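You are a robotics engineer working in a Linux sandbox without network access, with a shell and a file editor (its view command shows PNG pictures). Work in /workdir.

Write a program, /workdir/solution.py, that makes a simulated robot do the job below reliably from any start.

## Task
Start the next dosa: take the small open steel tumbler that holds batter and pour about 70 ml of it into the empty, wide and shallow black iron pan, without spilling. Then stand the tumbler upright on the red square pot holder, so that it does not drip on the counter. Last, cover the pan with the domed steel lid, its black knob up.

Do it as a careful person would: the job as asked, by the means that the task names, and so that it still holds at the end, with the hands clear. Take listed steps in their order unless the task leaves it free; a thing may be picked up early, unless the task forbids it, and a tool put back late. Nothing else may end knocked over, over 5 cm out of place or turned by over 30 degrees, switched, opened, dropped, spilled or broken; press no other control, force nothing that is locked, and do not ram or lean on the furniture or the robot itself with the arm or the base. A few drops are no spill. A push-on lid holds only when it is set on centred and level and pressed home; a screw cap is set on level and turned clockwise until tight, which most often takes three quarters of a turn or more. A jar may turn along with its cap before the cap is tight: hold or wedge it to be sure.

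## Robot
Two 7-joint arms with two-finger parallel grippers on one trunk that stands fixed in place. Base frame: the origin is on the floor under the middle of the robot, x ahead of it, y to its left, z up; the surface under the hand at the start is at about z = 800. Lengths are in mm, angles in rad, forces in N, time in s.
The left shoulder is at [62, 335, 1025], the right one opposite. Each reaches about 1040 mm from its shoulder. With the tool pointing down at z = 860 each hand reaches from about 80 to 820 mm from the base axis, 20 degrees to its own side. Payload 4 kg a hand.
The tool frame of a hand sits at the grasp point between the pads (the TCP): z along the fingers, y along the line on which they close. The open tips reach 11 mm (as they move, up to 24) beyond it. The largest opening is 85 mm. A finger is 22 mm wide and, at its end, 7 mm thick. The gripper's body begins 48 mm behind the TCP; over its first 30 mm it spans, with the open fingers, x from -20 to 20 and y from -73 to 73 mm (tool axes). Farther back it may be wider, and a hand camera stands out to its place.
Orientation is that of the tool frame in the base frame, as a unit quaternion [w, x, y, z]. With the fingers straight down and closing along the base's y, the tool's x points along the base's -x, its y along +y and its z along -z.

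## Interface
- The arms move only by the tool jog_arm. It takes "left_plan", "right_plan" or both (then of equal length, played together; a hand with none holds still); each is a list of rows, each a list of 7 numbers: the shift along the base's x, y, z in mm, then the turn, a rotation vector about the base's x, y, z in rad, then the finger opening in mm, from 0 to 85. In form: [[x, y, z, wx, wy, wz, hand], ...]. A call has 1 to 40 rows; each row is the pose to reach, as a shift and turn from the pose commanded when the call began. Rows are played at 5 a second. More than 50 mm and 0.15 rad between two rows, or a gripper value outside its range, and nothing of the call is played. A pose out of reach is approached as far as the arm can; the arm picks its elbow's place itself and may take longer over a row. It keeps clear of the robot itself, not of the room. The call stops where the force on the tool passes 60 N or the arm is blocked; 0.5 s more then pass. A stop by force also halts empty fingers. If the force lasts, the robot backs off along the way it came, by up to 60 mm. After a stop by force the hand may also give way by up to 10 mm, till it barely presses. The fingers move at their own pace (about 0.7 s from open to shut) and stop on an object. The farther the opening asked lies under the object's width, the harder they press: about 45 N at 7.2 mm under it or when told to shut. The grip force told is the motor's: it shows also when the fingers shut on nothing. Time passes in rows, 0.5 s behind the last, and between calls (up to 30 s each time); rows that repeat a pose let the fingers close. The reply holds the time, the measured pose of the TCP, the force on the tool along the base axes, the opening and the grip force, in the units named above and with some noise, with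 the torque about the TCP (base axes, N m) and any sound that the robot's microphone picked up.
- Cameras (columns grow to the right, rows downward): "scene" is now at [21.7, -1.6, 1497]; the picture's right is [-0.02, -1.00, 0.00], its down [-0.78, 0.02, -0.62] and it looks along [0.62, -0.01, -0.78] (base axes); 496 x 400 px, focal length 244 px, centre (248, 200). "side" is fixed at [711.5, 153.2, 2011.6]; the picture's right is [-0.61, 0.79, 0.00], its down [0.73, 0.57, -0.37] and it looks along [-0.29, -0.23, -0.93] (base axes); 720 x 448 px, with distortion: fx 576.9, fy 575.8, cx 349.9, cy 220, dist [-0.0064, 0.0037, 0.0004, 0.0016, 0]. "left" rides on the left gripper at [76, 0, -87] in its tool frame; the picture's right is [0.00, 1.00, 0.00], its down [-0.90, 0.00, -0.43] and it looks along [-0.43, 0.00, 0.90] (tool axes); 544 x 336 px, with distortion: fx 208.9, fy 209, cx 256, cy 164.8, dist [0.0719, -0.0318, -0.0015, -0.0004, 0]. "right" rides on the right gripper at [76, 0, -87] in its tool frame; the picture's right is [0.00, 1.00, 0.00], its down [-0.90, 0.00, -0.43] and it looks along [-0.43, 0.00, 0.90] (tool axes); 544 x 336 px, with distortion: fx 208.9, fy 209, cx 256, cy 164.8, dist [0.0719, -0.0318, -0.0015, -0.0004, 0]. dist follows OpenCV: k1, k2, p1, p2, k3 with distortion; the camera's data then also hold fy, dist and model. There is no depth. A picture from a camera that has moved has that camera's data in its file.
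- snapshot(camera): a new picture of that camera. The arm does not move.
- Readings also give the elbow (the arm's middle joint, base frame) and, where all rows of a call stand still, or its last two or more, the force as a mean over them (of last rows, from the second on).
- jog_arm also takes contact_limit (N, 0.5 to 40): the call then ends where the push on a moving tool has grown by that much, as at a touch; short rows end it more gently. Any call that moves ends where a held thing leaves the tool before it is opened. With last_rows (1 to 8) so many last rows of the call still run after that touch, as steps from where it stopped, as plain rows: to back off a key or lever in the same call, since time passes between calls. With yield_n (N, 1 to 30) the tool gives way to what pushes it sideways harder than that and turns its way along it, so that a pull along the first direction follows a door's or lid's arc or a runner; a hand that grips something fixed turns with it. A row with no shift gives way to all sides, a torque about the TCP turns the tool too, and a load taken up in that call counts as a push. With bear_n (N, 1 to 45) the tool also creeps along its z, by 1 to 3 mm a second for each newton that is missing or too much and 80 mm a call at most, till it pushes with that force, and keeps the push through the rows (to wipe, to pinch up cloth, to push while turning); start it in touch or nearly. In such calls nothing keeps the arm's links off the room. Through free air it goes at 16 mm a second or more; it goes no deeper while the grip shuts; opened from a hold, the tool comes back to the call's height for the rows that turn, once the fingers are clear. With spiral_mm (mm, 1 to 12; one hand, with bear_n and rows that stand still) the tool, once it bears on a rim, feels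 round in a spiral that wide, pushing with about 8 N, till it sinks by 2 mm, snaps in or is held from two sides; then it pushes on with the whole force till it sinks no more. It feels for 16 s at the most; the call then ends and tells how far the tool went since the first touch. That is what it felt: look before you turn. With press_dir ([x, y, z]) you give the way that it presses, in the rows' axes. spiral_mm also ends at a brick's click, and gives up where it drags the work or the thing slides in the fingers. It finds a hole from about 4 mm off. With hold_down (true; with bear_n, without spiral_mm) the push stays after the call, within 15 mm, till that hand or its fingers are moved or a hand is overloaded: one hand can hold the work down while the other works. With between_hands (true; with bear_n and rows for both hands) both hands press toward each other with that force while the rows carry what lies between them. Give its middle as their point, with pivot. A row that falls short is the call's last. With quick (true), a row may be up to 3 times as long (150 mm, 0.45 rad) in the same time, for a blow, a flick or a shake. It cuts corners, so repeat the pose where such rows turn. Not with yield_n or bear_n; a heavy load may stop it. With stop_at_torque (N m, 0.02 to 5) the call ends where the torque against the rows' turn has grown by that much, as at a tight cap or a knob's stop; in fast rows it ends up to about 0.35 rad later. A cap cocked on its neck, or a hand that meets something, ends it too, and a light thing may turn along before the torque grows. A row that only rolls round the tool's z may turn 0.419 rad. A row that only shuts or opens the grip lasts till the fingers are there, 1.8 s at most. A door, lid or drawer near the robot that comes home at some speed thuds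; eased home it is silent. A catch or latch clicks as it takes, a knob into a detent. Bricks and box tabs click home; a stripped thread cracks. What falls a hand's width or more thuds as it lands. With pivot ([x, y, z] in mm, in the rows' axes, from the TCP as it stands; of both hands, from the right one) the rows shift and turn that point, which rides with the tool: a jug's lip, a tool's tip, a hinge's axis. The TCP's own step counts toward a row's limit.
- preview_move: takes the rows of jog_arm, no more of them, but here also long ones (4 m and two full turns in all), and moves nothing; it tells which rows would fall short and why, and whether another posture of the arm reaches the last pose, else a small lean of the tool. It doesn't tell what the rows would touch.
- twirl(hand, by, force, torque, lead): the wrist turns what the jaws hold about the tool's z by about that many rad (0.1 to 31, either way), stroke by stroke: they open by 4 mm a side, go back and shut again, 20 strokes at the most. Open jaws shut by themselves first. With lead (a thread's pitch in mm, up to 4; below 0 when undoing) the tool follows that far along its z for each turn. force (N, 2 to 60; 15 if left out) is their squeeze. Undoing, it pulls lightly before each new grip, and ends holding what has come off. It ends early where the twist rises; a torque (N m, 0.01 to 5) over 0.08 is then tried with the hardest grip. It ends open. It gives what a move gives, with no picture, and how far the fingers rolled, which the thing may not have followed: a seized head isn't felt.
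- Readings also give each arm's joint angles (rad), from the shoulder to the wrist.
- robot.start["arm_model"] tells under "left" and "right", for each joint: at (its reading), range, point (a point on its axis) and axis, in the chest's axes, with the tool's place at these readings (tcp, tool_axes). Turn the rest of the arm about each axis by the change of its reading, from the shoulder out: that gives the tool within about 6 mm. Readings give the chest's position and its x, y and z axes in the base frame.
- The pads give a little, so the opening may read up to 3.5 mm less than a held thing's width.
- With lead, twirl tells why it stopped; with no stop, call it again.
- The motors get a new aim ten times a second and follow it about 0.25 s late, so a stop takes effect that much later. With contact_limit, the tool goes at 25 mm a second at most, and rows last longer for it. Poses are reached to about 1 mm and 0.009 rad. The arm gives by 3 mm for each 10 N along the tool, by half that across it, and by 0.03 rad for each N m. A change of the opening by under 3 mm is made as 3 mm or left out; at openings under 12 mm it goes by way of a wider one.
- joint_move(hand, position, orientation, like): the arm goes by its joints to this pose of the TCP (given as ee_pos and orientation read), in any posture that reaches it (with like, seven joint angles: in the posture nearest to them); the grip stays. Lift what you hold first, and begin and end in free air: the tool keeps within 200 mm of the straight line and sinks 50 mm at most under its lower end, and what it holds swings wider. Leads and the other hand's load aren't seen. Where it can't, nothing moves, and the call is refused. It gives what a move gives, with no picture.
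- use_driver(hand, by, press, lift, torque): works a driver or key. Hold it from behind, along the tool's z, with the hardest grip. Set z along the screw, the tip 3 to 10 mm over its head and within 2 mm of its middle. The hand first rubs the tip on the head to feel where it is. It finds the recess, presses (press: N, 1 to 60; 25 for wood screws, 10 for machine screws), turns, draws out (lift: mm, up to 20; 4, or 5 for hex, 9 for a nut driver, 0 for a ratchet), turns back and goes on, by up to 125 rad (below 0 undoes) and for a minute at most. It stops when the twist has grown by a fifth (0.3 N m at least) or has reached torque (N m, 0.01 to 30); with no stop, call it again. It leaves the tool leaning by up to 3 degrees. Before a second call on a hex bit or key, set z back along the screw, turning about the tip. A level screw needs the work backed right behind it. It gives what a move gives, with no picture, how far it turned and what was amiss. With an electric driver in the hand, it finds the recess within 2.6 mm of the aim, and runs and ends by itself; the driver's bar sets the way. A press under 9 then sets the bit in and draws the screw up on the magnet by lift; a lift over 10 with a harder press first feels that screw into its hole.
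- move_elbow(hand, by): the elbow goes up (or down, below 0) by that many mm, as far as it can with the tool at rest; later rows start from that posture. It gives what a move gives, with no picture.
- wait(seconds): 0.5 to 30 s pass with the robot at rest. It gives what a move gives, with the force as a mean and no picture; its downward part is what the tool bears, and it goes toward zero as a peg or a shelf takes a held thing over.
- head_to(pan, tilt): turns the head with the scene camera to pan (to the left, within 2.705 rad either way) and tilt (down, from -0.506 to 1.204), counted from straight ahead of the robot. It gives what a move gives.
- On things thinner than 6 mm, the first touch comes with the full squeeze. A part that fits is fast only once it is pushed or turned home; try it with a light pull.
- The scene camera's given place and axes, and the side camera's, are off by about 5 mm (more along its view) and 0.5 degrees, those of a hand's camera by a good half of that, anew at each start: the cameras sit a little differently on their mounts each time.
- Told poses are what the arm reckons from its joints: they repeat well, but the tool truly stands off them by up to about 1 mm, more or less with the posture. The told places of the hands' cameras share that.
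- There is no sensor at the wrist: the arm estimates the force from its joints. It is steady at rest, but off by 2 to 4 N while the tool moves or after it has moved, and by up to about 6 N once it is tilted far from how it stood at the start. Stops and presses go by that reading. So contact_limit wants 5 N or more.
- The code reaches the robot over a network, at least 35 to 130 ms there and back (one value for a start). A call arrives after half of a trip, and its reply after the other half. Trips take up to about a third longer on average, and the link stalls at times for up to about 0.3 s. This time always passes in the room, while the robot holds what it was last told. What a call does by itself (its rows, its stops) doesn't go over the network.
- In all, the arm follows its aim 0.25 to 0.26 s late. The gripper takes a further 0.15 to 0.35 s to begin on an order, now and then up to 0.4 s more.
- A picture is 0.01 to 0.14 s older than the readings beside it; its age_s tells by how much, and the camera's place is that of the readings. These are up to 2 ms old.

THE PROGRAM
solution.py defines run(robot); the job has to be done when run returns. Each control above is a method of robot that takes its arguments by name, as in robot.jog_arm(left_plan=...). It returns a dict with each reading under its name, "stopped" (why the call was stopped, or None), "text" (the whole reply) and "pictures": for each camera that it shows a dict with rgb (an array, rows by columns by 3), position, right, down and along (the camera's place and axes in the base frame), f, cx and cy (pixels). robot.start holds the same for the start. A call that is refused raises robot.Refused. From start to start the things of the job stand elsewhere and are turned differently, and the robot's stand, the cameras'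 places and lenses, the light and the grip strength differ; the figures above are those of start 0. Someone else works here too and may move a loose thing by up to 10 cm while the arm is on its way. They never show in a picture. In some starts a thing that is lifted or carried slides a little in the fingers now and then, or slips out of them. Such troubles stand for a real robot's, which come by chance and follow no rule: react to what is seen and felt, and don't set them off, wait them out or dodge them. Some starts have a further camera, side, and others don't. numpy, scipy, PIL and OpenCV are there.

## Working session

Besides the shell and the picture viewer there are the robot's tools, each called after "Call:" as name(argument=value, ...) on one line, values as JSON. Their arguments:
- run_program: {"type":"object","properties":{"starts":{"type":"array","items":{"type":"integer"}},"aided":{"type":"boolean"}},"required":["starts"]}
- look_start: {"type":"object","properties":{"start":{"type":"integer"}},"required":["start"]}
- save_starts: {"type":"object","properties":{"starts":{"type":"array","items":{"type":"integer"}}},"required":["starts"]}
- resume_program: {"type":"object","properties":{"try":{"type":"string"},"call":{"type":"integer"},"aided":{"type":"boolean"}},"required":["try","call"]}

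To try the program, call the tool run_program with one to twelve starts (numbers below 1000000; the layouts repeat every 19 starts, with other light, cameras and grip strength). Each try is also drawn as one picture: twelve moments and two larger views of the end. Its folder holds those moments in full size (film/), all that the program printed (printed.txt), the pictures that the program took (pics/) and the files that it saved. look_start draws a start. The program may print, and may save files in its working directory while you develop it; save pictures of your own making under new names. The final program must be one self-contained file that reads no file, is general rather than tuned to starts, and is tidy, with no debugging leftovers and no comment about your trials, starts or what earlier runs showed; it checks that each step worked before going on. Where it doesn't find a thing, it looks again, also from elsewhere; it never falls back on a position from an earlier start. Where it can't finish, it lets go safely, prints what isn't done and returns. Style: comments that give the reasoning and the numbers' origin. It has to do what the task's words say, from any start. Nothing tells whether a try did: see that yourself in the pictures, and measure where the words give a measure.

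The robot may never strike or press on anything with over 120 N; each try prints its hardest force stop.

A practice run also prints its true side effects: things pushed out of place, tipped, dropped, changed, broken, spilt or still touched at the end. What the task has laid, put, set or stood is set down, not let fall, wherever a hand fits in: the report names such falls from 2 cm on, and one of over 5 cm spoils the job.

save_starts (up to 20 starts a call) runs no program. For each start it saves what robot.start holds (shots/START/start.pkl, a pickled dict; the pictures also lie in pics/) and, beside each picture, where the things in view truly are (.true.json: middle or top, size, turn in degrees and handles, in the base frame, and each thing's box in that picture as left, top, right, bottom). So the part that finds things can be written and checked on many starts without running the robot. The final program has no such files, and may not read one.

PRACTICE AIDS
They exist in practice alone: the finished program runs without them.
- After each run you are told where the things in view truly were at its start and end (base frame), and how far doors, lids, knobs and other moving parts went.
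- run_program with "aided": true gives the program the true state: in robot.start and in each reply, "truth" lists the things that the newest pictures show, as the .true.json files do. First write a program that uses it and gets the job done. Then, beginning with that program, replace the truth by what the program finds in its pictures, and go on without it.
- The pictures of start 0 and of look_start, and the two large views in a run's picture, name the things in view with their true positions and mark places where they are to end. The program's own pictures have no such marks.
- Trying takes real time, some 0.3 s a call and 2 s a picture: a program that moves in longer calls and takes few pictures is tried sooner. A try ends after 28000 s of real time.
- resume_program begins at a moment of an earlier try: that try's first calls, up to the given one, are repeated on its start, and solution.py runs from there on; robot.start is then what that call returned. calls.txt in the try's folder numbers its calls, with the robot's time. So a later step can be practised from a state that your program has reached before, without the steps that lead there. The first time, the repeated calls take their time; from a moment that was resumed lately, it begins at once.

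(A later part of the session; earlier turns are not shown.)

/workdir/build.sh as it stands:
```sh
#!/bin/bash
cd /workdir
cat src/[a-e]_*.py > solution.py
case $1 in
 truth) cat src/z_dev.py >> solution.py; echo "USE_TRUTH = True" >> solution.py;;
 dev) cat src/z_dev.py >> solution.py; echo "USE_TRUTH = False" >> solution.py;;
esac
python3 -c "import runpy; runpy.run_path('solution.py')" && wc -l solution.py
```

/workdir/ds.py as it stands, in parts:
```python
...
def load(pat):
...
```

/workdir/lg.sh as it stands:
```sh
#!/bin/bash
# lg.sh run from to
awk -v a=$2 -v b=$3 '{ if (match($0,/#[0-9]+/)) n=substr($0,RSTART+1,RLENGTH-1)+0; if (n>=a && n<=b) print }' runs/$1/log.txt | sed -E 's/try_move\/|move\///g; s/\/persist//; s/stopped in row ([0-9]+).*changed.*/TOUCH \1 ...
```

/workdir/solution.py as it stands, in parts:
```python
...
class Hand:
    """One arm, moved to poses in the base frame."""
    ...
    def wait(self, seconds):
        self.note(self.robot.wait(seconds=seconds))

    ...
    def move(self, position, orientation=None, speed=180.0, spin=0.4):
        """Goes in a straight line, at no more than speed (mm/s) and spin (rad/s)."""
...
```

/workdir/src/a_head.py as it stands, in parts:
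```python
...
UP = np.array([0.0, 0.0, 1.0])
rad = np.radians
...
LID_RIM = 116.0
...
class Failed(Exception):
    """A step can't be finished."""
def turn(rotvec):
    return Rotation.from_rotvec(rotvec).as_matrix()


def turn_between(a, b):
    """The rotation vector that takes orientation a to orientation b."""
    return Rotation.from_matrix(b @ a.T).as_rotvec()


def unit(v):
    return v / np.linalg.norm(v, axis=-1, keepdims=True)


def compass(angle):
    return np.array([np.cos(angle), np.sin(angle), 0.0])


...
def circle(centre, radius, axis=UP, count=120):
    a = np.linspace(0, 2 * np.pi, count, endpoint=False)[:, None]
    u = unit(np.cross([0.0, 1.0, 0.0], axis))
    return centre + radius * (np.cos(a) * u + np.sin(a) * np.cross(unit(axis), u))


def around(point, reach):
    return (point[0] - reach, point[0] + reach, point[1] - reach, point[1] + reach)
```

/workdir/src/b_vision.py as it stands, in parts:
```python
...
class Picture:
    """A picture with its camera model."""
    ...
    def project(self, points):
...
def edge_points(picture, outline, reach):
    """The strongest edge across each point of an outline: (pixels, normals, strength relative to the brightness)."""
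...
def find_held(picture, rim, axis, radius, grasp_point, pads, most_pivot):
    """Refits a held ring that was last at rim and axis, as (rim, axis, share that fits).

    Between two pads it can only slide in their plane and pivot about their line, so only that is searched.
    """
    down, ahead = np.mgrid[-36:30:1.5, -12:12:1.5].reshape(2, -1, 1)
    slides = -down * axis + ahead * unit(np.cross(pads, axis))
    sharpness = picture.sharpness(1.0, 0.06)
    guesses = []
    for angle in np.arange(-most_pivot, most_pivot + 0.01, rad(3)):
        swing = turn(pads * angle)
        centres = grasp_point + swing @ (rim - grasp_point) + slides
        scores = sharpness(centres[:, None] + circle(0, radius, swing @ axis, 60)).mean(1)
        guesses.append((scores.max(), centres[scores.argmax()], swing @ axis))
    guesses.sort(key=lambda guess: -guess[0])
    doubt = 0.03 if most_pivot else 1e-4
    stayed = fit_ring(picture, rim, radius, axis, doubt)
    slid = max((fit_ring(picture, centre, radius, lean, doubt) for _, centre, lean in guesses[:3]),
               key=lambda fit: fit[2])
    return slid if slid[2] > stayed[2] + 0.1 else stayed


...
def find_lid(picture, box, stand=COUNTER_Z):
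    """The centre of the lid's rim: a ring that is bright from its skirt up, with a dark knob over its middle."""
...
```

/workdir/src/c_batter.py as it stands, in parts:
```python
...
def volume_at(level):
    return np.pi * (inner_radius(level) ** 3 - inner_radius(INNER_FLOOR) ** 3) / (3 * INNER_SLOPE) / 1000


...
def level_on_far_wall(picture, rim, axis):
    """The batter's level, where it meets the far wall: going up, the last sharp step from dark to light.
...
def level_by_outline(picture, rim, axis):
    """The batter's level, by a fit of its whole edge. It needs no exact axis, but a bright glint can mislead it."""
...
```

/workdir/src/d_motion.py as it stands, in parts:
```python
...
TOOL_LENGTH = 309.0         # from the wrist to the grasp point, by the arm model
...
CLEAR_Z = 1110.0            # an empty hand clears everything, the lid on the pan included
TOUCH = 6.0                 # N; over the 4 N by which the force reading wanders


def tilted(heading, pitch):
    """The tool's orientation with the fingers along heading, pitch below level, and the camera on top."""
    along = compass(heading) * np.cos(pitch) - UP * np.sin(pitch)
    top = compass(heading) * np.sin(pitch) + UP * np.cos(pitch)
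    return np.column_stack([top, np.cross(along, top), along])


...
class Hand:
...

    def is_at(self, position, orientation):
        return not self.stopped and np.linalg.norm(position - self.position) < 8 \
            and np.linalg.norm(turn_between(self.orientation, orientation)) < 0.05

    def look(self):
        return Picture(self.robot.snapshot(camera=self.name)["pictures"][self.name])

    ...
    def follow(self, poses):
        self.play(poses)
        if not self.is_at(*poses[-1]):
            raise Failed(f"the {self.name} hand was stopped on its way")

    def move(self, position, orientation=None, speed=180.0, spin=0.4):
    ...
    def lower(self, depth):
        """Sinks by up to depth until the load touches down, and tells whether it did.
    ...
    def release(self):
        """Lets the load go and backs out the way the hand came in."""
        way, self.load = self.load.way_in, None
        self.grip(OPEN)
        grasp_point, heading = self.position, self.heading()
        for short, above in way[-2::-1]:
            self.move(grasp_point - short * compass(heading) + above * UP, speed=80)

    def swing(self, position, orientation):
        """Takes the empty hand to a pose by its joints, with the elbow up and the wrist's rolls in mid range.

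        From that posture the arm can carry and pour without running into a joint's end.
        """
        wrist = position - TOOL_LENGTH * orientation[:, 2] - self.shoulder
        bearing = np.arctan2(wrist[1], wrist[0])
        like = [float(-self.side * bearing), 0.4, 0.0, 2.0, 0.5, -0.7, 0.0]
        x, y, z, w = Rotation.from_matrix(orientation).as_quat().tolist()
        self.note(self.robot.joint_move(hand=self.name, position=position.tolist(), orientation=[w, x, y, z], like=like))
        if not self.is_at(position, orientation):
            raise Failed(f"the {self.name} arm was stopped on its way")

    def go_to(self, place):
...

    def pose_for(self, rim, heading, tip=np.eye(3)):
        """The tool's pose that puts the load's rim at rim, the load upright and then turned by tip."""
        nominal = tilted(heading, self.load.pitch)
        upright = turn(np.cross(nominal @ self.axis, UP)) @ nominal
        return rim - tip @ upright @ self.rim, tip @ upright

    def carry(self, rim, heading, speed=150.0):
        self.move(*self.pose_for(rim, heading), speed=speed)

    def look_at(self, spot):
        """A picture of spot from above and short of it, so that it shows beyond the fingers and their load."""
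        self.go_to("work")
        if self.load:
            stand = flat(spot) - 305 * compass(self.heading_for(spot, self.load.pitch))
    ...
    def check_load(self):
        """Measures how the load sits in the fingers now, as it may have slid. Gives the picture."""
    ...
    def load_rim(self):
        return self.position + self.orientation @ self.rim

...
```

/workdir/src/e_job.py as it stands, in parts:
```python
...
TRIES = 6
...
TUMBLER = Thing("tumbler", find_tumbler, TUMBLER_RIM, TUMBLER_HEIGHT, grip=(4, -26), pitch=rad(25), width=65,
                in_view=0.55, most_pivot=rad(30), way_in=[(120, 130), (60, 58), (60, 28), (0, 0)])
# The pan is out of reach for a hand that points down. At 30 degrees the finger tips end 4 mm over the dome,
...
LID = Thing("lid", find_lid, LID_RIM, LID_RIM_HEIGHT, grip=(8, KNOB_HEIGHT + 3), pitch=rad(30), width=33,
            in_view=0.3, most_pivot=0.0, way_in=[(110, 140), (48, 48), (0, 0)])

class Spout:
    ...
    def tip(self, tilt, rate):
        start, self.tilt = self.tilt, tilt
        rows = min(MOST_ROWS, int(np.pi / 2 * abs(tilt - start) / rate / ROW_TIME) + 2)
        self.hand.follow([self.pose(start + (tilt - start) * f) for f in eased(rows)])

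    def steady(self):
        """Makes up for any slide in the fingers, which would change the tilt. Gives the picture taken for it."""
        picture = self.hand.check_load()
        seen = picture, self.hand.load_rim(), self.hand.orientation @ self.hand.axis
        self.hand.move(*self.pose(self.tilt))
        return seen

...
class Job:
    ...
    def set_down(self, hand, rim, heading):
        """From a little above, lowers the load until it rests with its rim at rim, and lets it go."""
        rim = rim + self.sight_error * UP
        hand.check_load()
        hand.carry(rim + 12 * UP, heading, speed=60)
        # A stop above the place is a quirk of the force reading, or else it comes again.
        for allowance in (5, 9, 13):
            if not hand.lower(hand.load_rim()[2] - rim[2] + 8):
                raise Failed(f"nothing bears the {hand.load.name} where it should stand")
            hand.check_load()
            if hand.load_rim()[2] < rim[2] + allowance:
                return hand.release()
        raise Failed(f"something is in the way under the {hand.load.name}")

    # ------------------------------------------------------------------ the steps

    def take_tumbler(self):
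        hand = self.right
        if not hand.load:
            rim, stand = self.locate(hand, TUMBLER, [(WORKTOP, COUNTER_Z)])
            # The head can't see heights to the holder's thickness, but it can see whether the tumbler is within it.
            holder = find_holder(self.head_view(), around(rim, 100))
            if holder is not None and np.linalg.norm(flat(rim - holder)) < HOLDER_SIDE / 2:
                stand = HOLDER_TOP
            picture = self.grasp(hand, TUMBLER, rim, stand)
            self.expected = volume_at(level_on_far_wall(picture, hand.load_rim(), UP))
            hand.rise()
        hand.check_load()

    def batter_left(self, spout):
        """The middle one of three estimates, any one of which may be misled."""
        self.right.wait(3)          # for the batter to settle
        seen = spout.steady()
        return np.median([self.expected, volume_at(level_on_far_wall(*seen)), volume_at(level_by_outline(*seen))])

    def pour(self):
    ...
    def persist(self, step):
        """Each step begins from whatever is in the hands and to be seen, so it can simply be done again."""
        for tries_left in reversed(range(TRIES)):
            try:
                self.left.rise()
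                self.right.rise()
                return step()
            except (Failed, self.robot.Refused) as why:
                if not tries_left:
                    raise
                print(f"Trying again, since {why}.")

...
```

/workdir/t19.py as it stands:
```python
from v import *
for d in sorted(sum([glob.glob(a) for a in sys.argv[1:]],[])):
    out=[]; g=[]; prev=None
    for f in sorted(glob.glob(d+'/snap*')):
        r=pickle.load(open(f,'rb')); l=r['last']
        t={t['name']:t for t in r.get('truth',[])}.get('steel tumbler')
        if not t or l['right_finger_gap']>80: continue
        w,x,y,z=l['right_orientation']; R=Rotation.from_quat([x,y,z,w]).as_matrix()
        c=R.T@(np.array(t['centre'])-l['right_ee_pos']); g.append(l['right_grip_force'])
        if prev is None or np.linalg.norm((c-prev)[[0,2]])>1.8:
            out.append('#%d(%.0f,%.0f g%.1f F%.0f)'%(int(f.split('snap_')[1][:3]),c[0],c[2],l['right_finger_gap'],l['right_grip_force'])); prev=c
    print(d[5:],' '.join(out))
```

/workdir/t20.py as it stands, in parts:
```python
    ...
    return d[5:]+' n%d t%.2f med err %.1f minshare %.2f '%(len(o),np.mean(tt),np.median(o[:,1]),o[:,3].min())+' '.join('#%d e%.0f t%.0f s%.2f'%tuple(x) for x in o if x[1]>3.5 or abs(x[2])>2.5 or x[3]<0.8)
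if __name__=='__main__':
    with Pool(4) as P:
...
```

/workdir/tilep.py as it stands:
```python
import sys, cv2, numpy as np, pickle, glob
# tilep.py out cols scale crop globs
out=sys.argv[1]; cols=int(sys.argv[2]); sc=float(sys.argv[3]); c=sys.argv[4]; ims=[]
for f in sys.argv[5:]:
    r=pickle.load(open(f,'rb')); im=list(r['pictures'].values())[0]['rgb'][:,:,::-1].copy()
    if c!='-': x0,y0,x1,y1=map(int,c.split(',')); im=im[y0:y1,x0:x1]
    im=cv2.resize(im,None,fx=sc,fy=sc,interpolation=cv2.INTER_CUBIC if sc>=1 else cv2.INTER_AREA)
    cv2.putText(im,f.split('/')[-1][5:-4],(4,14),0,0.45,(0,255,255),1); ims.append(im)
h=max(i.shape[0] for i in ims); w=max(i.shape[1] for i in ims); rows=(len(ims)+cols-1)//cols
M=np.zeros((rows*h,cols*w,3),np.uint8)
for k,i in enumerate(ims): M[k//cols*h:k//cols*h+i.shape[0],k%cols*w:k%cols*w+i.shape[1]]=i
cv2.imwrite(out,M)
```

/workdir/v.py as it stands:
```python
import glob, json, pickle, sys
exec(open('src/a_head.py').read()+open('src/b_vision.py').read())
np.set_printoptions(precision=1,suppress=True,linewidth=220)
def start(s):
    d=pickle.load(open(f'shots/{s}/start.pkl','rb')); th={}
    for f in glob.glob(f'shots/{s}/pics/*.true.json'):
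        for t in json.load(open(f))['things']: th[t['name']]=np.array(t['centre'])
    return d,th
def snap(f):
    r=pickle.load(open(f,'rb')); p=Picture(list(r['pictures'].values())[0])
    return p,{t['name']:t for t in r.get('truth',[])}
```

View /workdir/viz/a.png

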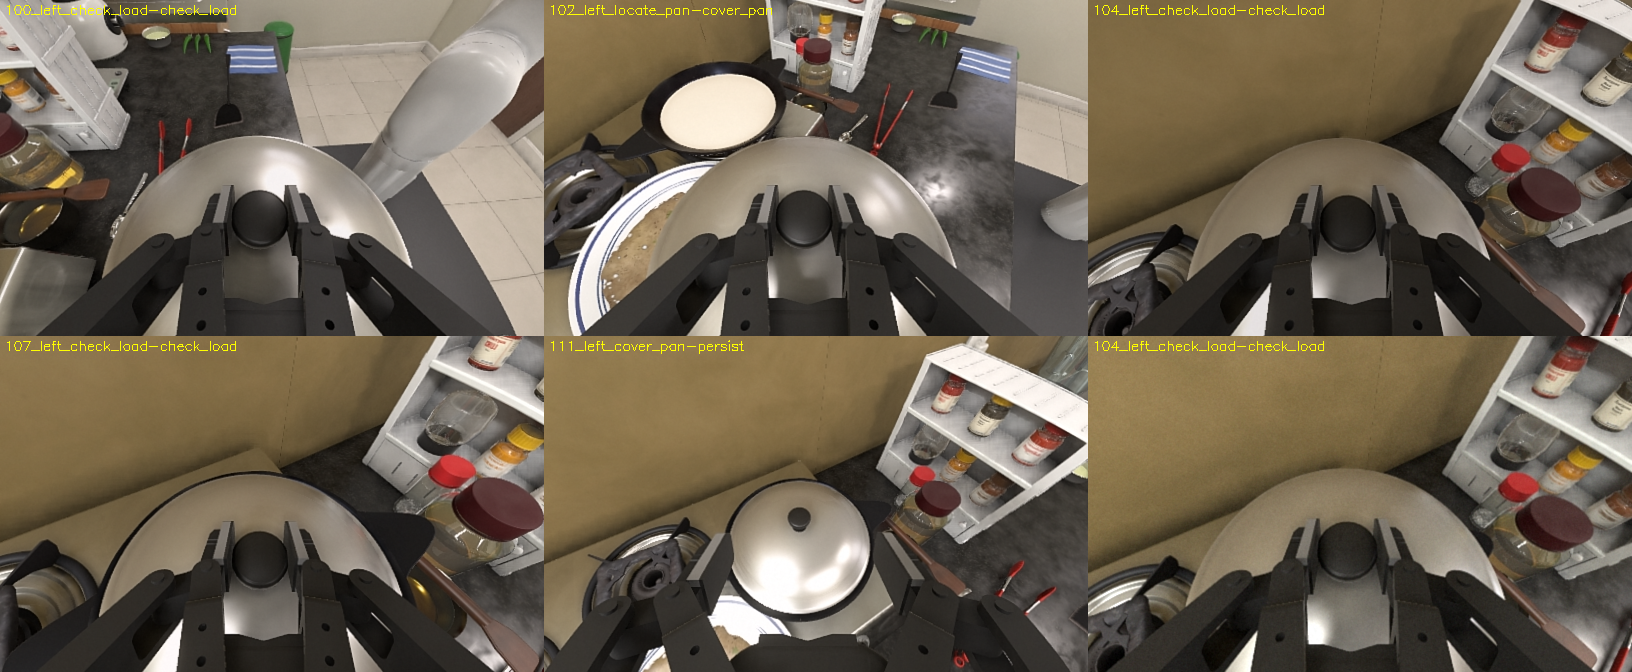

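```bash
cd /workdir && python3 - <<'E'
s=open('src/d_motion.py').read()
a=s.index('    def pose_for'); b=s.index('    def carry')
s=s[:a]+'''    def pose_for(self, rim, heading, tip=np.eye(3)):
        """The tool's pose that puts the load's rim at rim, the load upright and then turned by tip.

        If the load has slid so that this would bring the wrist too low, it is left to lean a little instead.
        """
        nominal = tilted(heading, self.load.pitch)
        orientation = tip @ turn(np.cross(nominal @ self.axis, UP)) @ nominal
        wrist = rim - orientation @ (self.rim + [0, 0, TOOL_LENGTH])
        lean = max(0.0, LOWEST_WRIST - wrist[2]) / TOOL_LENGTH
        orientation = turn(np.cross(UP, compass(heading)) * lean) @ orientation
        return rim - orientation @ self.rim, orientation

'''+s[b:]
s=s.replace('''TOUCH = 6.0                 # N; over the 4 N by which the force reading wanders
''','''LOWEST_WRIST = 975.0        # the wrist, some 65 mm in radius, passes 45 mm over the knob of the lid on the counter
TOUCH = 6.0                 # N; over the 4 N by which the force reading wanders


class Blocked(Failed):
    """An arm didn't get to where it was sent."""
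''')
a=s.index('    def is_at'); b=s.index('    def look(self)')
s=s[:a]+'''    def check_at(self, position, orientation):
        if self.stopped or np.linalg.norm(position - self.position) > 8 \\
                or np.linalg.norm(turn_between(self.orientation, orientation)) > 0.05:
            raise Blocked(f"the {self.name} arm was stopped on its way")

'''+s[b:]
s=s.replace('''        if not self.is_at(*poses[-1]):
            raise Failed(f"the {self.name} hand was stopped on its way")
''','''        self.check_at(*poses[-1])
''')
s=s.replace('''        if not self.is_at(position, orientation):
            raise Failed(f"the {self.name} arm was stopped on its way")
''','''        self.check_at(position, orientation)
''')
open('src/d_motion.py','w').write(s)

s=open('src/e_job.py').read()
s=s.replace('in_view=0.55, most_pivot=rad(30)','in_view=0.6, most_pivot=rad(24)').replace('in_view=0.3, most_pivot=0.0','in_view=0.2, most_pivot=0.0')
a=s.index('        # A stop above the place'); b=s.index('    # ------------------------------------------------------------------ the steps')
s=s[:a]+'''        # A stop above the place is a quirk of the force reading, or else it comes again.
        for allowance in (5, 5, 9, 13):
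            touched = hand.lower(hand.load_rim()[2] - rim[2] + 8)
            hand.check_load()
            height = hand.load_rim()[2] - rim[2]
            if touched and height < allowance:
                return hand.release()
            if height < -5:
                raise Failed(f"nothing bears the {hand.load.name} where it should stand")
        raise Failed(f"something is in the way under the {hand.load.name}")

'''+s[b:]
s=s.replace('''            self.expected = volume_at(level_on_far_wall(picture, hand.load_rim(), UP))
''','''            if self.at_first is None:
                self.expected = volume_at(level_on_far_wall(picture, hand.load_rim(), UP))
''')
s=s.replace('''        seen = spout.steady()
        return np.median([self.expected, volume_at(level_on_far_wall(*seen)), volume_at(level_by_outline(*seen))])
''','''        picture, rim, axis = spout.steady()
        # With its rim 50 mm over the grasp point, the tumbler is held under its middle and its near wall hides the batter.
        if (rim - self.right.position) @ axis > 50:
            self.persist(self.stand_tumbler)
            raise Failed("the tumbler had ridden up in the fingers and needs a new grip")
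        readings = [volume_at(read(picture, rim, axis)) for read in (level_on_far_wall, level_by_outline)]
        return np.median([self.expected, *readings])
''')
s=s.replace('''        for tries_left in reversed(range(TRIES)):
''','''        blocks = 0
        for tries_left in reversed(range(TRIES)):
''')
s=s.replace('''                if not tries_left:
                    raise
''','''                blocks += isinstance(why, Blocked)
                if not tries_left or blocks > 1:        # what stops an arm twice won't give way
                    raise
''')
open('src/e_job.py','w').write(s)
s=open('src/b_vision.py').read()
s=s.replace('''    Between two pads it can only slide in their plane and pivot about their line, so only that is searched.
''','''    Between two pads it can only slide in their plane and pivot about their line, so only that is searched.
    A tapered thing may slide up as well as down.
''')
open('src/b_vision.py','w').write(s)
E
./build.sh dev
```

```text
1017 solution.py
```

Call:
run_program(starts=[9,12,13,14,16], aided=true)

```text
start 9: the program ran to its end; ended at 222 s after 115 calls; force stops 0; side effects: none; picture: runs/013_start9/film.png
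truly, at the start (base frame, mm): steel tumbler middle [346.0, -61.0, 848.0], turned 20.0 degrees; iron dosa pan middle [829.0, -79.0, 954.0], turned -101.0 degrees; pot holder middle [352.0, 203.0, 806.0], turned 175.0 degrees; steel pan lid middle [356.0, -272.0, 832.0], turned -175.0 degrees; middle burner knob middle [638.0, 157.0, 881.0], turned to 0.0 degrees (shut 0.0, open 170.0); tongs middle [565.0, -375.0, 815.0], turned -87.0 degrees; right burner knob middle [638.0, -74.0, 881.0], turned to 0.0 degrees (shut 0.0, open 170.0); dinner plate middle [699.0, 128.0, 922.0], turned -90.0 degrees; ragi dosa middle [701.0, 131.0, 916.0], its own corners [[670.0, 221.0, 917.0], [607.0, 120.0, 911.0], [711.0, 37.0, 914.0], [795.0, 132.0, 916.0]], 100% lying open; oil spoon middle [615.0, -300.0, 807.0], turned 82.0 degrees
truly, at the end (base frame, mm): steel tumbler middle [348.0, 216.0, 858.0], turned 13.0 degrees; iron dosa pan middle [829.0, -79.0, 954.0], turned -101.0 degrees; pot holder middle [352.0, 203.0, 806.0], turned 175.0 degrees; steel pan lid middle [829.0, -80.0, 993.0], turned -125.0 degrees
truly, parts that move: middle burner knob turns from 0 (shut) to 170 (open) degrees: 0 at the start, 0 to 0 on the way, 0 at the end; right burner knob turns from 0 (shut) to 170 (open) degrees: 0 at the start, 0 to 0 on the way, 0 at the end; left pot cupboard door turns from 0 (shut) to 108 (open) degrees: 0 at the start, 0 to 0 on the way, 0 at the end; left burner knob turns from 0 (shut) to 170 (open) degrees: 0 at the start, 0 to 0 on the way, 0 at the end; right pot cupboard door turns from 0 (shut) to 108 (open) degrees: 0 at the start, 0 to 0 on the way, 0 at the end
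Poured about 70 ml.
Done: the batter is poured, the tumbler stands on the pot holder and the pan is covered.

start 12: the program ran to its end; ended at 226 s after 111 calls; force stops 0; side effects: none; picture: runs/013_start12/film.png
truly, at the start (base frame, mm): steel tumbler middle [284.0, 94.0, 848.0], turned -159.0 degrees; iron dosa pan middle [779.0, -29.0, 954.0], turned -101.0 degrees; pot holder middle [346.0, 288.0, 806.0], turned -18.0 degrees; steel pan lid middle [346.0, -107.0, 832.0], turned 178.0 degrees; dinner plate middle [650.0, 178.0, 922.0], turned -90.0 degrees; ragi dosa middle [651.0, 181.0, 916.0], its own corners [[620.0, 271.0, 917.0], [558.0, 170.0, 911.0], [661.0, 87.0, 914.0], [745.0, 182.0, 916.0]], 100% lying open; right burner knob middle [588.0, -25.0, 881.0], turned to 0.0 degrees (shut 0.0, open 170.0)
truly, at the end (base frame, mm): steel tumbler middle [342.0, 277.0, 858.0], turned -179.0 degrees; iron dosa pan middle [779.0, -29.0, 954.0], turned -101.0 degrees; pot holder middle [346.0, 287.0, 806.0], turned -18.0 degrees; steel pan lid middle [780.0, -30.0, 993.0], turned -114.0 degrees
truly, parts that move: right burner knob turns from 0 (shut) to 170 (open) degrees: 0 at the start, 0 to 0 on the way, 0 at the end; middle burner knob turns from 0 (shut) to 170 (open) degrees: 0 at the start, 0 to 0 on the way, 0 at the end; left pot cupboard door turns from 0 (shut) to 108 (open) degrees: 0 at the start, 0 to 0 on the way, 0 at the end; left burner knob turns from 0 (shut) to 170 (open) degrees: 0 at the start, 0 to 0 on the way, 0 at the end
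Poured about 70 ml.
Done: the batter is poured, the tumbler stands on the pot holder and the pan is covered.

start 13: the program ran to its end; ended at 226 s after 115 calls; force stops 0; side effects: none; picture: runs/013_start13/film.png
truly, at the start (base frame, mm): steel tumbler middle [280.0, 201.0, 848.0], turned -127.0 degrees; iron dosa pan middle [779.0, -79.0, 954.0], turned -101.0 degrees; pot holder middle [361.0, 373.0, 806.0], turned -4.0 degrees; steel pan lid middle [321.0, -197.0, 832.0], turned 16.0 degrees; right burner knob middle [588.0, -75.0, 881.0], turned to 0.0 degrees (shut 0.0, open 170.0); dinner plate middle [650.0, 128.0, 922.0], turned -90.0 degrees; ragi dosa middle [651.0, 131.0, 916.0], its own corners [[620.0, 221.0, 917.0], [557.0, 120.0, 911.0], [661.0, 37.0, 914.0], [745.0, 132.0, 916.0]], 100% lying open
truly, at the end (base frame, mm): steel tumbler middle [342.0, 357.0, 858.0], turned -163.0 degrees; iron dosa pan middle [779.0, -79.0, 954.0], turned -101.0 degrees; pot holder middle [361.0, 373.0, 806.0], turned -4.0 degrees; steel pan lid middle [780.0, -81.0, 993.0], turned 81.0 degrees; lid middle [690.0, -495.0, 1079.0], turned 180.0 degrees
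truly, parts that move: right burner knob turns from 0 (shut) to 170 (open) degrees: 0 at the start, 0 to 0 on the way, 0 at the end; left burner knob turns from 0 (shut) to 170 (open) degrees: 0 at the start, 0 to 0 on the way, 0 at the end; middle burner knob turns from 0 (shut) to 170 (open) degrees: 0 at the start, 0 to 0 on the way, 0 at the end; left pot cupboard door turns from 0 (shut) to 108 (open) degrees: 0 at the start, 0 to 0 on the way, 0 at the end
Poured about 70 ml.
Done: the batter is poured, the tumbler stands on the pot holder and the pan is covered.

start 14: the program ran to its end; ended at 206 s after 106 calls; force stops 0; side effects: tawa lid was dropped, not set down; picture: runs/013_start14/film.png
truly, at the start (base frame, mm): steel tumbler middle [255.0, 182.0, 848.0], turned -107.0 degrees; iron dosa pan middle [779.0, -79.0, 954.0], turned -101.0 degrees; pot holder middle [449.0, 251.0, 806.0], turned -96.0 degrees; steel pan lid middle [319.0, -98.0, 832.0], turned -84.0 degrees; right burner knob middle [588.0, -75.0, 881.0], turned to 0.0 degrees (shut 0.0, open 170.0); dinner plate middle [650.0, 128.0, 922.0], turned -90.0 degrees; ragi dosa middle [651.0, 131.0, 916.0], its own corners [[620.0, 221.0, 917.0], [557.0, 120.0, 911.0], [661.0, 37.0, 914.0], [745.0, 132.0, 916.0]], 100% lying open; oil spoon middle [565.0, -300.0, 807.0], turned 82.0 degrees
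truly, at the end (base frame, mm): steel tumbler middle [439.0, 257.0, 858.0], turned -135.0 degrees; iron dosa pan middle [779.0, -81.0, 954.0], turned -100.0 degrees; pot holder middle [449.0, 250.0, 806.0], turned -96.0 degrees; steel pan lid middle [442.0, -79.0, 838.0], turned -93.0 degrees; right burner knob middle [588.0, -75.0, 881.0], turned to 0.0 degrees (shut 0.0, open 170.0); oil spoon middle [565.0, -300.0, 807.0], turned 82.0 degrees; dinner plate middle [650.0, 128.0, 922.0], turned -90.0 degrees; ragi dosa middle [651.0, 131.0, 916.0], its own corners [[620.0, 221.0, 917.0], [557.0, 120.0, 911.0], [661.0, 37.0, 914.0], [745.0, 132.0, 916.0]], 100% lying open; tongs middle [515.0, -375.0, 815.0], turned -87.0 degrees; wooden spatula middle [686.0, -294.0, 869.0], turned -178.0 degrees; low pan support middle [778.0, -74.0, 925.0], turned -45.0 degrees; steel oil bowl middle [688.0, -266.0, 831.0], turned -90.0 degrees; drip tray middle [778.0, -74.0, 905.0], turned -70.0 degrees; lid middle [721.0, -363.0, 940.0], turned -72.0 degrees
truly, parts that move: right burner knob turns from 0 (shut) to 170 (open) degrees: 0 at the start, 0 to 0 on the way, 0 at the end; middle burner knob turns from 0 (shut) to 170 (open) degrees: 0 at the start, 0 to 0 on the way, 0 at the end; left burner knob turns from 0 (shut) to 170 (open) degrees: 0 at the start, 0 to 0 on the way, 0 at the end; left pot cupboard door turns from 0 (shut) to 108 (open) degrees: 0 at the start, 0 to 0 on the way, 0 at the end
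Poured about 70 ml.
Trying again, since the left arm was stopped on its way.
Stopped, since the left arm was stopped on its way. Not done: covering the pan; the last check.
EVENT #106 stopped in row 19 (left hand): the held thing left the tool; the commanded pose is now the measured one []
The left hand stays where it is, since the lid slipped out of the fingers.

start 16: the program ran to its end; ended at 222 s after 115 calls; force stops 0; side effects: none; picture: runs/013_start16/film.png
truly, at the start (base frame, mm): steel tumbler middle [288.0, -7.0, 848.0], turned -43.0 degrees; iron dosa pan middle [779.0, -79.0, 954.0], turned -101.0 degrees; pot holder middle [453.0, 326.0, 806.0], turned -40.0 degrees; steel pan lid middle [299.0, -358.0, 832.0], turned -93.0 degrees; dinner plate middle [650.0, 128.0, 922.0], turned -90.0 degrees; ragi dosa middle [651.0, 131.0, 916.0], its own corners [[620.0, 221.0, 917.0], [557.0, 120.0, 911.0], [661.0, 37.0, 914.0], [745.0, 132.0, 916.0]], 100% lying open; right burner knob middle [588.0, -75.0, 881.0], turned to 0.0 degrees (shut 0.0, open 170.0); left burner knob middle [588.0, 383.0, 881.0], turned to 0.0 degrees (shut 0.0, open 170.0)
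truly, at the end (base frame, mm): steel tumbler middle [455.0, 333.0, 859.0], turned -94.0 degrees; iron dosa pan middle [779.0, -79.0, 954.0], turned -101.0 degrees; pot holder middle [453.0, 326.0, 806.0], turned -40.0 degrees; steel pan lid middle [780.0, -80.0, 993.0], turned -53.0 degrees; lid middle [690.0, -495.0, 1079.0], turned 180.0 degrees
truly, parts that move: right burner knob turns from 0 (shut) to 170 (open) degrees: 0 at the start, 0 to 0 on the way, 0 at the end; left burner knob turns from 0 (shut) to 170 (open) degrees: 0 at the start, 0 to 0 on the way, 0 at the end; middle burner knob turns from 0 (shut) to 170 (open) degrees: 0 at the start, 0 to 0 on the way, 0 at the end; left pot cupboard door turns from 0 (shut) to 108 (open) degrees: 0 at the start, 0 to 0 on the way, 0 at the end; right pot cupboard door turns from 0 (shut) to 108 (open) degrees: 0 at the start, 0 to 0 on the way, 0 at the end
MOVED #15 steel tumbler [288.0, -7.0, 848.0] [291.0, -6.0, 848.0]
Poured about 70 ml.
Done: the batter is poured, the tumbler stands on the pot holder and the pan is covered.
```

```bash
cd /workdir && ./lg.sh 013_start14 88 110 q | sed -E 's/follow\///' | cut -c1-170; tail -3 runs/013_start14/log.txt | cut -c1-200;  python3 tilep.py viz/a.png 2 1 - runs/013_start14/snap_{098,100,102,104}_left*; ls runs/013_start14/snap_{09,1}*; grep -h "true in hand" <(./lg.sh 013_start9 97 110) <(./lg.sh 013_start12 93 110)
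```

```text
#88 t168 l go_to/close_in/grasp/cover_pan [ 502  241 1214] q [ 1.  -0.4  0.9  1.9 -0.3  0.6  0.8] ez 1420 gap 85.0  
#89 t176 l close_in/grasp/cover_pan [ 340   22 1004] q [ 0.8  0.5  0.9  2.2  1.8 -1.5 -0.6] ez 1400 gap 85.0  
find steel pan lid [ 1.  -3.2 -2. ]
#91 t180 l close_in/grasp [329 -46 912] q [ 0.9  0.7  0.7  2.3  1.5 -1.5 -0.3] ez 1337 gap 85.0  
find steel pan lid [ 0.1 -3.7 -2.4]
#93 t183 l close_in/grasp [320 -94 864] q [ 0.9  0.9  0.7  2.2  1.3 -1.5 -0.3] ez 1296 gap 85.0  
find steel pan lid [-0.1 -3.5 -2.4]
#95 t185 l grip/grasp/cover_pan [320 -94 864] q [ 0.9  0.9  0.7  2.2  1.3 -1.5 -0.3] ez 1296 gap 33.6  
#96 true in hand [-25.5  -0.2  19.1] tilt 0
find steel pan lid [-0.3 -3.9 -2.4]
#97 t189 l carry/rise [ 320  -94 1072] q [ 1.1  0.3  0.8  2.1  1.7 -1.2 -1. ] ez 1425 gap 33.6  
#98 true in hand [-26.   -0.5  19. ] tilt 0
held [-52.3  -0.6  38.6] [-0.2  0. ] share 0.59 rim z 1007.4
#99 t193 l carry/look_at [ 510   79 1101] q [ 0.9  0.2  1.1  2.1  1.7 -1.1 -1.1] ez 1434 gap 33.6  
#100 true in hand [-25.5  -0.5  19.7] tilt 0
find iron dosa pan [ 4.7 -2.3 -6. ]
#101 t197 l carry/cover_pan [ 778  -79 1090] q [ 1.   0.8  1.   1.3  1.6 -0.6 -2.1] ez 1303 gap 32.9  
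#102 true in hand [-31.5  -2.9  20.4] tilt 7
held [-41.6  -1.3  21.4] [-0.2  0. ] share 0.30 rim z 1042.8
#103 t200 l carry/set_down [ 786  -77 1032] q [ 1.   0.9  0.9  1.3  1.3 -0.5 -1.9] ez 1283 gap 32.9  
Trying again, since the left arm was stopped on its way.
#104 t201 l carry/rise [ 785  -84 1041] q [ 1.   0.9  1.   1.3  1.5 -0.5 -2. ] ez 1285 gap 32.9  
Stopped, since the left arm was stopped on its way. Not done: covering the pan; the last check.
#105 t202 l carry/rise [ 784  -84 1055] q [ 1.   0.9  1.   1.3  1.5 -0.5 -2. ] ez 1291 gap 32.9  
#106 t206 l carry/let_go [ 402  -99 1055] q [ 1.1  0.4  0.8  2.   1.5 -1.2 -1. ] ez 1410 gap 0.0 stopped in row 19 (left hand): the held thing left the tool; the c
EVENT #106 stopped in row 19 (left hand): the held thing left the tool; the commanded pose is now the measured one []
The left hand stays where it is, since the lid slipped out of the fingers.
   #106 t206 l follow/move/carry/let_go [ 402  -99 1055] q [ 1.1  0.4  0.8  2.   1.5 -1.2 -1. ] ez 1410 gap 0.0 stopped in row 19 (left hand): the held thing left the tool; the commanded pose is now t
EVENT #106 stopped in row 19 (left hand): the held thing left the tool; the commanded pose is now the measured one []
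The left hand stays where it is, since the lid slipped out of the fingers.
runs/013_start14/snap_090_left_close_in-grasp.pkl
runs/013_start14/snap_092_left_close_in-grasp.pkl
runs/013_start14/snap_094_left_close_in-grasp.pkl
runs/013_start14/snap_096_left_grasp-cover_pan.pkl
runs/013_start14/snap_098_left_check_load-check_load.pkl
runs/013_start14/snap_100_left_locate_pan-cover_pan.pkl
runs/013_start14/snap_102_left_check_load-check_load.pkl
#98 true in hand [-23.8  -0.5  24.4] tilt 0
#100 true in hand [-23.5  -0.7  24.5] tilt 0
#102 true in hand [-23.7  -0.3  24.8] tilt 0
#104 true in hand [-27.1  -0.2  24.5] tilt 1
#107 true in hand [-27.   -0.5  25. ] tilt 0
#94 true in hand [-25.5  -0.4  21.6] tilt 0
#96 true in hand [-25.6  -0.6  21.1] tilt 0
#98 true in hand [-25.1  -0.4  22.3] tilt 0
#100 true in hand [-23.6   0.   21.9] tilt 0
#103 true in hand [-24.6  -0.1  22. ] tilt 1Traceback (most recent call last):
  File "/workdir/tilep.py", line 5, in <module>
    r=pickle.load(open(f,'rb')); im=list(r['pictures'].values())[0]['rgb'][:,:,::-1].copy()
                  ~~~~^^^^^^^^
FileNotFoundError: [Errno 2] No such file or directory: 'runs/013_start14/snap_104_left*'
```

```bash
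cd /workdir && python3 - <<'E'
exec(open('src/a_head.py').read()+open('src/b_vision.py').read())
import pickle
ims=[]
for n in ('100_left_locate_pan-cover_pan','102_left_check_load-check_load'):
    r=pickle.load(open('runs/013_start14/snap_%s.pkl'%n,'rb')); ims.append(cv2.resize(r['pictures']['left']['rgb'][90:336,70:450,::-1],None,fx=2,fy=2,interpolation=cv2.INTER_CUBIC))
    print([t for t in r['truth'] if t['name']=='steel pan lid'], r['last']['left_grip_force'])
cv2.imwrite('viz/a.png',np.hstack(ims))
E
```

```text
[{'name': 'steel pan lid', 'centre': [512.0, 75.0, 1069.0], 'size': [232.0, 232.0, 64.0], 'yaw': -45.0, 'tilt': 0, 'foot_top_z': [1037.0, 1102.0]}] 39.3
[{'name': 'steel pan lid', 'centre': [781.0, -77.0, 1052.0], 'size': [232.0, 232.0, 64.0], 'yaw': -19.0, 'tilt': 7, 'foot_top_z': [1001.0, 1102.0]}] 38.7
```

View /workdir/viz/a.png

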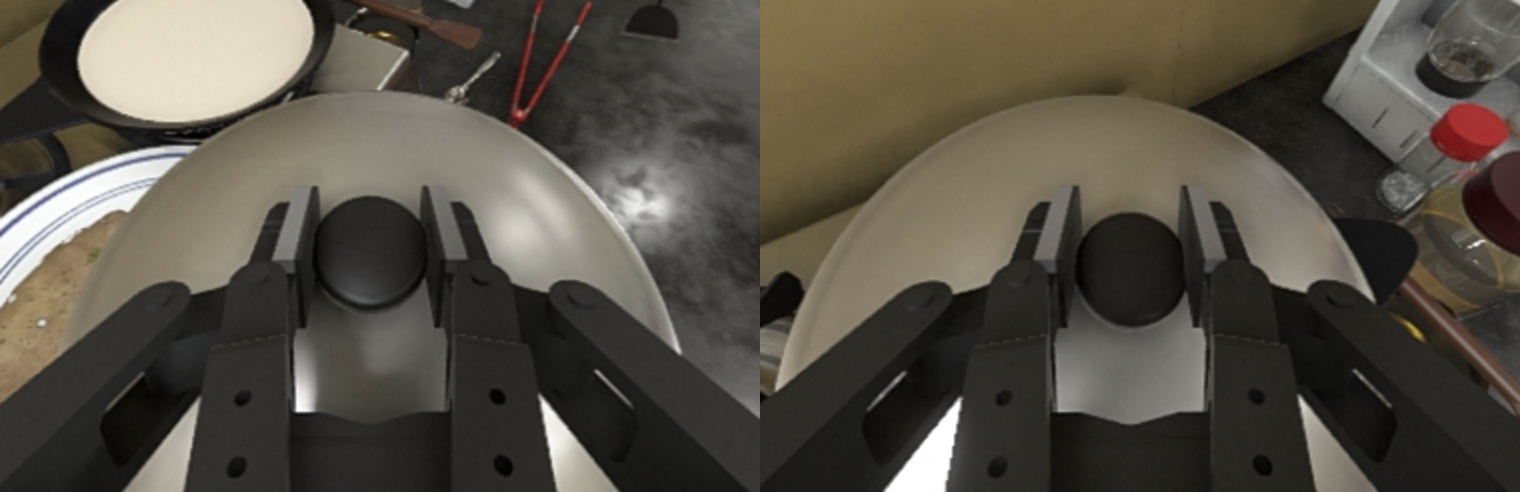

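```bash
cd /workdir && python3 t19.py 'runs/013_*'; cp solution.py old/dev_013.py && cat src/[a-d]_*.py > solution.py && cat >> solution.py <<'E'

import pickle
def run(robot):
    np.set_printoptions(precision=1, suppress=True)
    h = Hand(robot, "left"); h.opening = 0.0; n = [0]
    def rep(tag):
        r = robot.snapshot(camera="left"); n[0] += 1
        pickle.dump(dict(r, last=dict(left_ee_pos=h.position, R=h.orientation, gap=h.gap)), open("snap_%03d_left_x.pkl" % n[0], "wb"))
        t = [t for t in r["truth"] if t["name"] == "steel pan lid"][0]
        print(tag, "t%.0f" % h.time, (h.orientation.T @ (np.array(t["centre"]) - h.position)), "tilt", t["tilt"], "gap", h.gap)
    h.wait(0.5); rep("start")
    p0, R0 = h.position, h.orientation
    for k in range(6):
        h.move(p0 + [150, -100, 0], R0, speed=150); rep("out")
        if h.gap < 20: return
        h.move(p0 + [-50, -150, -30], R0, speed=150); rep("back")
        if h.gap < 20: return
E
```

```text
013_start12 #16(-17,17 g65.3 F33)
013_start13 #16(-19,11 g64.8 F41)
013_start14 #16(-16,17 g64.8 F38) #29(-14,16 g64.4 F36) #46(-16,17 g64.4 F35) #49(-14,16 g64.4 F36) #64(-16,17 g64.4 F36) #71(-12,16 g63.7 F33) #73(-10,15 g63.3 F31)
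013_start16 #16(-16,17 g64.3 F29)
013_start9 #16(-17,15 g64.7 F26) #20(-14,14 g64.0 F24) #49(-10,14 g63.2 F22)
```

Call:
resume_program(try="013_start14", call=100, aided=true)

```text
start 14: the program ran to its end; ended at 228 s after 26 calls; force stops 0; side effects: tawa lid is still touched; picture: runs/014_start14/film.png
truly, at the start (base frame, mm): steel tumbler middle [255.0, 182.0, 848.0], turned -107.0 degrees; iron dosa pan middle [779.0, -79.0, 954.0], turned -101.0 degrees; pot holder middle [449.0, 251.0, 806.0], turned -96.0 degrees; steel pan lid middle [319.0, -98.0, 832.0], turned -84.0 degrees; right burner knob middle [588.0, -75.0, 881.0], turned to 0.0 degrees (shut 0.0, open 170.0); dinner plate middle [650.0, 128.0, 922.0], turned -90.0 degrees; ragi dosa middle [651.0, 131.0, 916.0], its own corners [[620.0, 221.0, 917.0], [557.0, 120.0, 911.0], [661.0, 37.0, 914.0], [745.0, 132.0, 916.0]], 100% lying open; oil spoon middle [565.0, -300.0, 807.0], turned 82.0 degrees
truly, at the end (base frame, mm): steel tumbler middle [439.0, 257.0, 858.0], turned -135.0 degrees; iron dosa pan middle [779.0, -79.0, 954.0], turned -101.0 degrees; pot holder middle [449.0, 250.0, 806.0], turned -96.0 degrees; steel pan lid middle [468.0, -70.0, 1036.0], turned -51.0 degrees; right burner knob middle [588.0, -75.0, 881.0], turned to 0.0 degrees (shut 0.0, open 170.0); dinner plate middle [650.0, 128.0, 922.0], turned -90.0 degrees; ragi dosa middle [651.0, 131.0, 916.0], its own corners [[620.0, 221.0, 917.0], [557.0, 120.0, 911.0], [661.0, 37.0, 914.0], [745.0, 132.0, 916.0]], 100% lying open; oil spoon middle [565.0, -300.0, 807.0], turned 82.0 degrees; low pan support middle [778.0, -74.0, 925.0], turned -45.0 degrees; drip tray middle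 [778.0, -74.0, 905.0], turned -70.0 degrees; wooden spatula middle [686.0, -294.0, 869.0], turned -178.0 degrees; steel oil bowl middle [688.0, -266.0, 831.0], turned -90.0 degrees; tongs middle [515.0, -375.0, 815.0], turned -87.0 degrees; lid middle [721.0, -363.0, 940.0], turned -72.0 degrees; lid middle [690.0, -495.0, 1079.0], turned 180.0 degrees; oil jar middle [721.0, -363.0, 874.0], turned -72.0 degrees
truly, parts that move: right burner knob turns from 0 (shut) to 170 (open) degrees: 0 at the start, 0 to 0 on the way, 0 at the end; left burner knob turns from 0 (shut) to 170 (open) degrees: 0 at the start, 0 to 0 on the way, 0 at the end; left pot cupboard door turns from 0 (shut) to 108 (open) degrees: 0 at the start, 0 to 0 on the way, 0 at the end
start t193 [-25.5  -0.5  19.2] tilt 0 gap 33.6
out t196 [-27.4  -1.1  19.4] tilt 2 gap 33.6
back t199 [-29.2  -3.   20.4] tilt 8 gap 32.9
out t202 [-29.1  -3.3  19.7] tilt 9 gap 32.9
back t205 [-29.8  -5.3  20. ] tilt 12 gap 32.5
out t208 [-30.1  -6.   21.1] tilt 14 gap 31.8
back t211 [-30.1  -8.   21.1] tilt 18 gap 31.8
out t214 [-30.   -7.6  20.8] tilt 18 gap 31.8
back t216 [-29.   -9.   19.8] tilt 21 gap 31.5
out t219 [-29.6  -8.5  20.2] tilt 22 gap 31.5
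back t222 [-29.1  -9.4  20.4] tilt 22 gap 31.5
out t225 [-29.   -8.9  20.2] tilt 22 gap 31.5
back t228 [-29.3  -9.   20. ] tilt 22 gap 31.5
```

```bash
cd /workdir && cat > t21.py <<'E'
from v import *
import time
def fit_rings(picture, centre, rings, axis=UP, lean_doubt=1e-4):
    sideways = circle(0, 1, axis, 4)[:2] * lean_doubt
    def outlines(p):
        lean = unit(axis + p[3:] @ sideways)
        return [circle(centre + p[:3] + height * lean, radius, lean) for radius, height in rings]
    def misses(p):
        return np.sum((picture.project(np.vstack(outlines(p))) - edges) * normal, 1)
    p = np.zeros(5)
    for reach in (4.0, 2.5, 1.5):
        edges, normal, strength = map(np.concatenate, zip(*(edge_points(picture, outline, reach) for outline in outlines(p))))
        weight = np.clip(strength / 0.04, 0, 1)
        p = least_squares(lambda p: np.append(weight * misses(p), [0.1, 0.3, 0.3] * p[2:]), p, loss="cauchy", f_scale=0.35).x
    ok=(np.abs(misses(p)) < 0.7) & (strength > 0.02)
    return centre + p[:3], unit(axis + p[3:] @ sideways), ok.reshape(len(rings),-1).mean(1)
def held_lid(picture, rim, axis, pads, KR, KH):
    sharpness = picture.sharpness(1.0, 0.06)
    ahead_dir=unit(np.cross(pads, UP))
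    down, ahead = np.mgrid[-3:13:1.0, -4:4.1:1.0].reshape(2, -1, 1)
    knobs = rim + KH*axis - down*UP + ahead*ahead_dir
    sc = picture.sharpness(1.0, 0.2)(knobs[:,None]+circle(0,KR,axis,60)).mean(1)
    guesses=[]
    for knob in knobs[np.argsort(-sc)[:3]]:
        a,b=rad(np.mgrid[-24:25:1.5,-24:25:1.5]).reshape(2,-1,1)
        sw=turn(a*pads+b*ahead_dir)
        pts=knob+(circle(-KH*axis,LID_RIM,axis,60)@sw.transpose(0,2,1))
        s=sharpness(pts).mean(1); k=s.argmax(); guesses.append((s[k],knob-KH*sw[k]@axis,sw[k]@axis))
    rings=[(LID_RIM,0),(KR,KH)]
    stayed=fit_rings(picture,rim,rings,axis,0.03)
    slid=max((fit_rings(picture,c,rings,a,0.03) for _,c,a in guesses),key=lambda f:f[2].mean())
    return slid if slid[2].mean()>stayed[2].mean()+0.05 else stayed
def seq(d):
    fs=sorted(glob.glob(d+'/snap*_left_*'))
    if '014' in d: fs=sorted(glob.glob('runs/013_start14/snap_096*'))+fs
    for f in fs:
        r=pickle.load(open(f,'rb')); l=r['last']
        if l.get('left_finger_gap',0)>80: continue
        if 'R' in l: R=l['R']
        else: w,x,y,z=l['left_orientation']; R=Rotation.from_quat([x,y,z,w]).as_matrix()
        yield int(f.split('snap_')[1][:3]),Picture(r['pictures']['left']),R,np.array(l['left_ee_pos']),{t['name']:t for t in r['truth']}['steel pan lid']
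if __name__=='__main__':
  KR,KH=map(float,sys.argv[1:3])
  for d in sorted(sum([glob.glob(a) for a in sys.argv[3:]],[])):
    rim=None; s=d[5:]
    for n,p,R,P,t in seq(d):
        if rim is None:
            c=find_lid(p,around(P,40)); rim,ax=R.T@(c-P),R.T@UP; bias=rim+30*ax-R.T@(t['centre']-P)
        c,a,sh=held_lid(p,P+R@rim,R@ax,R[:,1],KR,KH); rim,ax=R.T@(c-P),R.T@a
        e=rim+30*ax-R.T@(t['centre']-P)-bias
        s+=' | e%.0f p%.1f r%.1f T%d s%.2f/%.2f'%(np.linalg.norm(e),np.degrees(np.cross(UP,a)@R[:,1]),np.degrees(a@R[:,1]),t['tilt'],*sh)
    print(s)
E
python3 t21.py 16 59 'runs/010_start1*' 'runs/013_*' 'runs/014_*'
```

```text
010_start10 | e2 p0.0 r0.2 T0 s0.51/0.81 | e4 p-0.1 r0.4 T0 s0.56/0.65 | e2 p-0.1 r0.5 T0 s0.48/0.71 | e2 p0.7 r2.0 T2 s0.58/0.78 | e2 p0.7 r2.0 T2 s0.58/0.79
010_start11 | e0 p0.1 r-0.1 T0 s0.54/0.78 | e1 p0.0 r-0.2 T0 s0.57/0.76 | e1 p-0.1 r0.2 T0 s0.56/0.68 | e2 p-0.2 r0.0 T0 s0.61/0.78 | e2 p-0.2 r0.1 T0 s0.57/0.76
013_start12 | e1 p-0.3 r-0.4 T0 s0.55/0.73 | e5 p-0.9 r-0.6 T0 s0.35/0.97 | e7 p-1.3 r-0.3 T0 s0.34/0.88 | e5 p-1.0 r-0.0 T0 s0.37/1.00 | e4 p1.6 r1.4 T1 s0.38/1.00
013_start13 | e0 p0.2 r-0.2 T0 s0.53/0.79 | e1 p0.1 r-0.2 T0 s0.53/0.77 | e1 p-0.3 r-0.2 T0 s0.57/0.82 | e2 p0.2 r0.1 T0 s0.61/0.82 | e2 p1.2 r-0.1 T1 s0.62/0.79
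013_start14 | e1 p-0.4 r0.2 T0 s0.52/0.67 | e1 p-0.4 r0.4 T0 s0.57/0.69 | e1 p-0.4 r0.3 T0 s0.53/0.78 | e2 p1.2 r7.3 T7 s0.57/0.53
013_start16 | e0 p-0.0 r0.0 T0 s0.62/0.78 | e1 p0.2 r0.1 T0 s0.53/0.74 | e1 p-0.3 r0.4 T0 s0.49/0.72 | e1 p0.1 r0.2 T0 s0.60/0.80 | e1 p0.2 r0.3 T0 s0.60/0.81
013_start9 | e1 p-0.1 r-0.3 T0 s0.57/0.75 | e1 p-0.3 r-0.3 T0 s0.53/0.75 | e1 p-0.7 r-0.1 T0 s0.54/0.78 | e1 p0.1 r-0.3 T1 s0.62/0.78 | e1 p-0.1 r-0.2 T0 s0.52/0.80
014_start14 | e1 p-0.4 r0.2 T0 s0.52/0.67 | e1 p-0.2 r0.5 T0 s0.53/0.72 | e0 p0.1 r2.3 T2 s0.55/0.68 | e6 p-0.3 r8.4 T8 s0.37/0.91 | e6 p-0.5 r8.8 T9 s0.32/0.91 | e5 p0.9 r10.7 T12 s0.34/0.87 | e5 p2.2 r11.3 T14 s0.28/0.84 | e6 p0.1 r17.7 T18 s0.39/0.79 | e5 p0.3 r17.5 T18 s0.37/0.76 | e4 p1.9 r17.7 T21 s0.35/0.78 | e5 p3.6 r17.5 T22 s0.32/0.72 | e6 p4.8 r17.4 T22 s0.38/0.75 | e5 p7.4 r17.9 T22 s0.28/0.85 | e5 p7.9 r18.3 T22 s0.24/0.89
```

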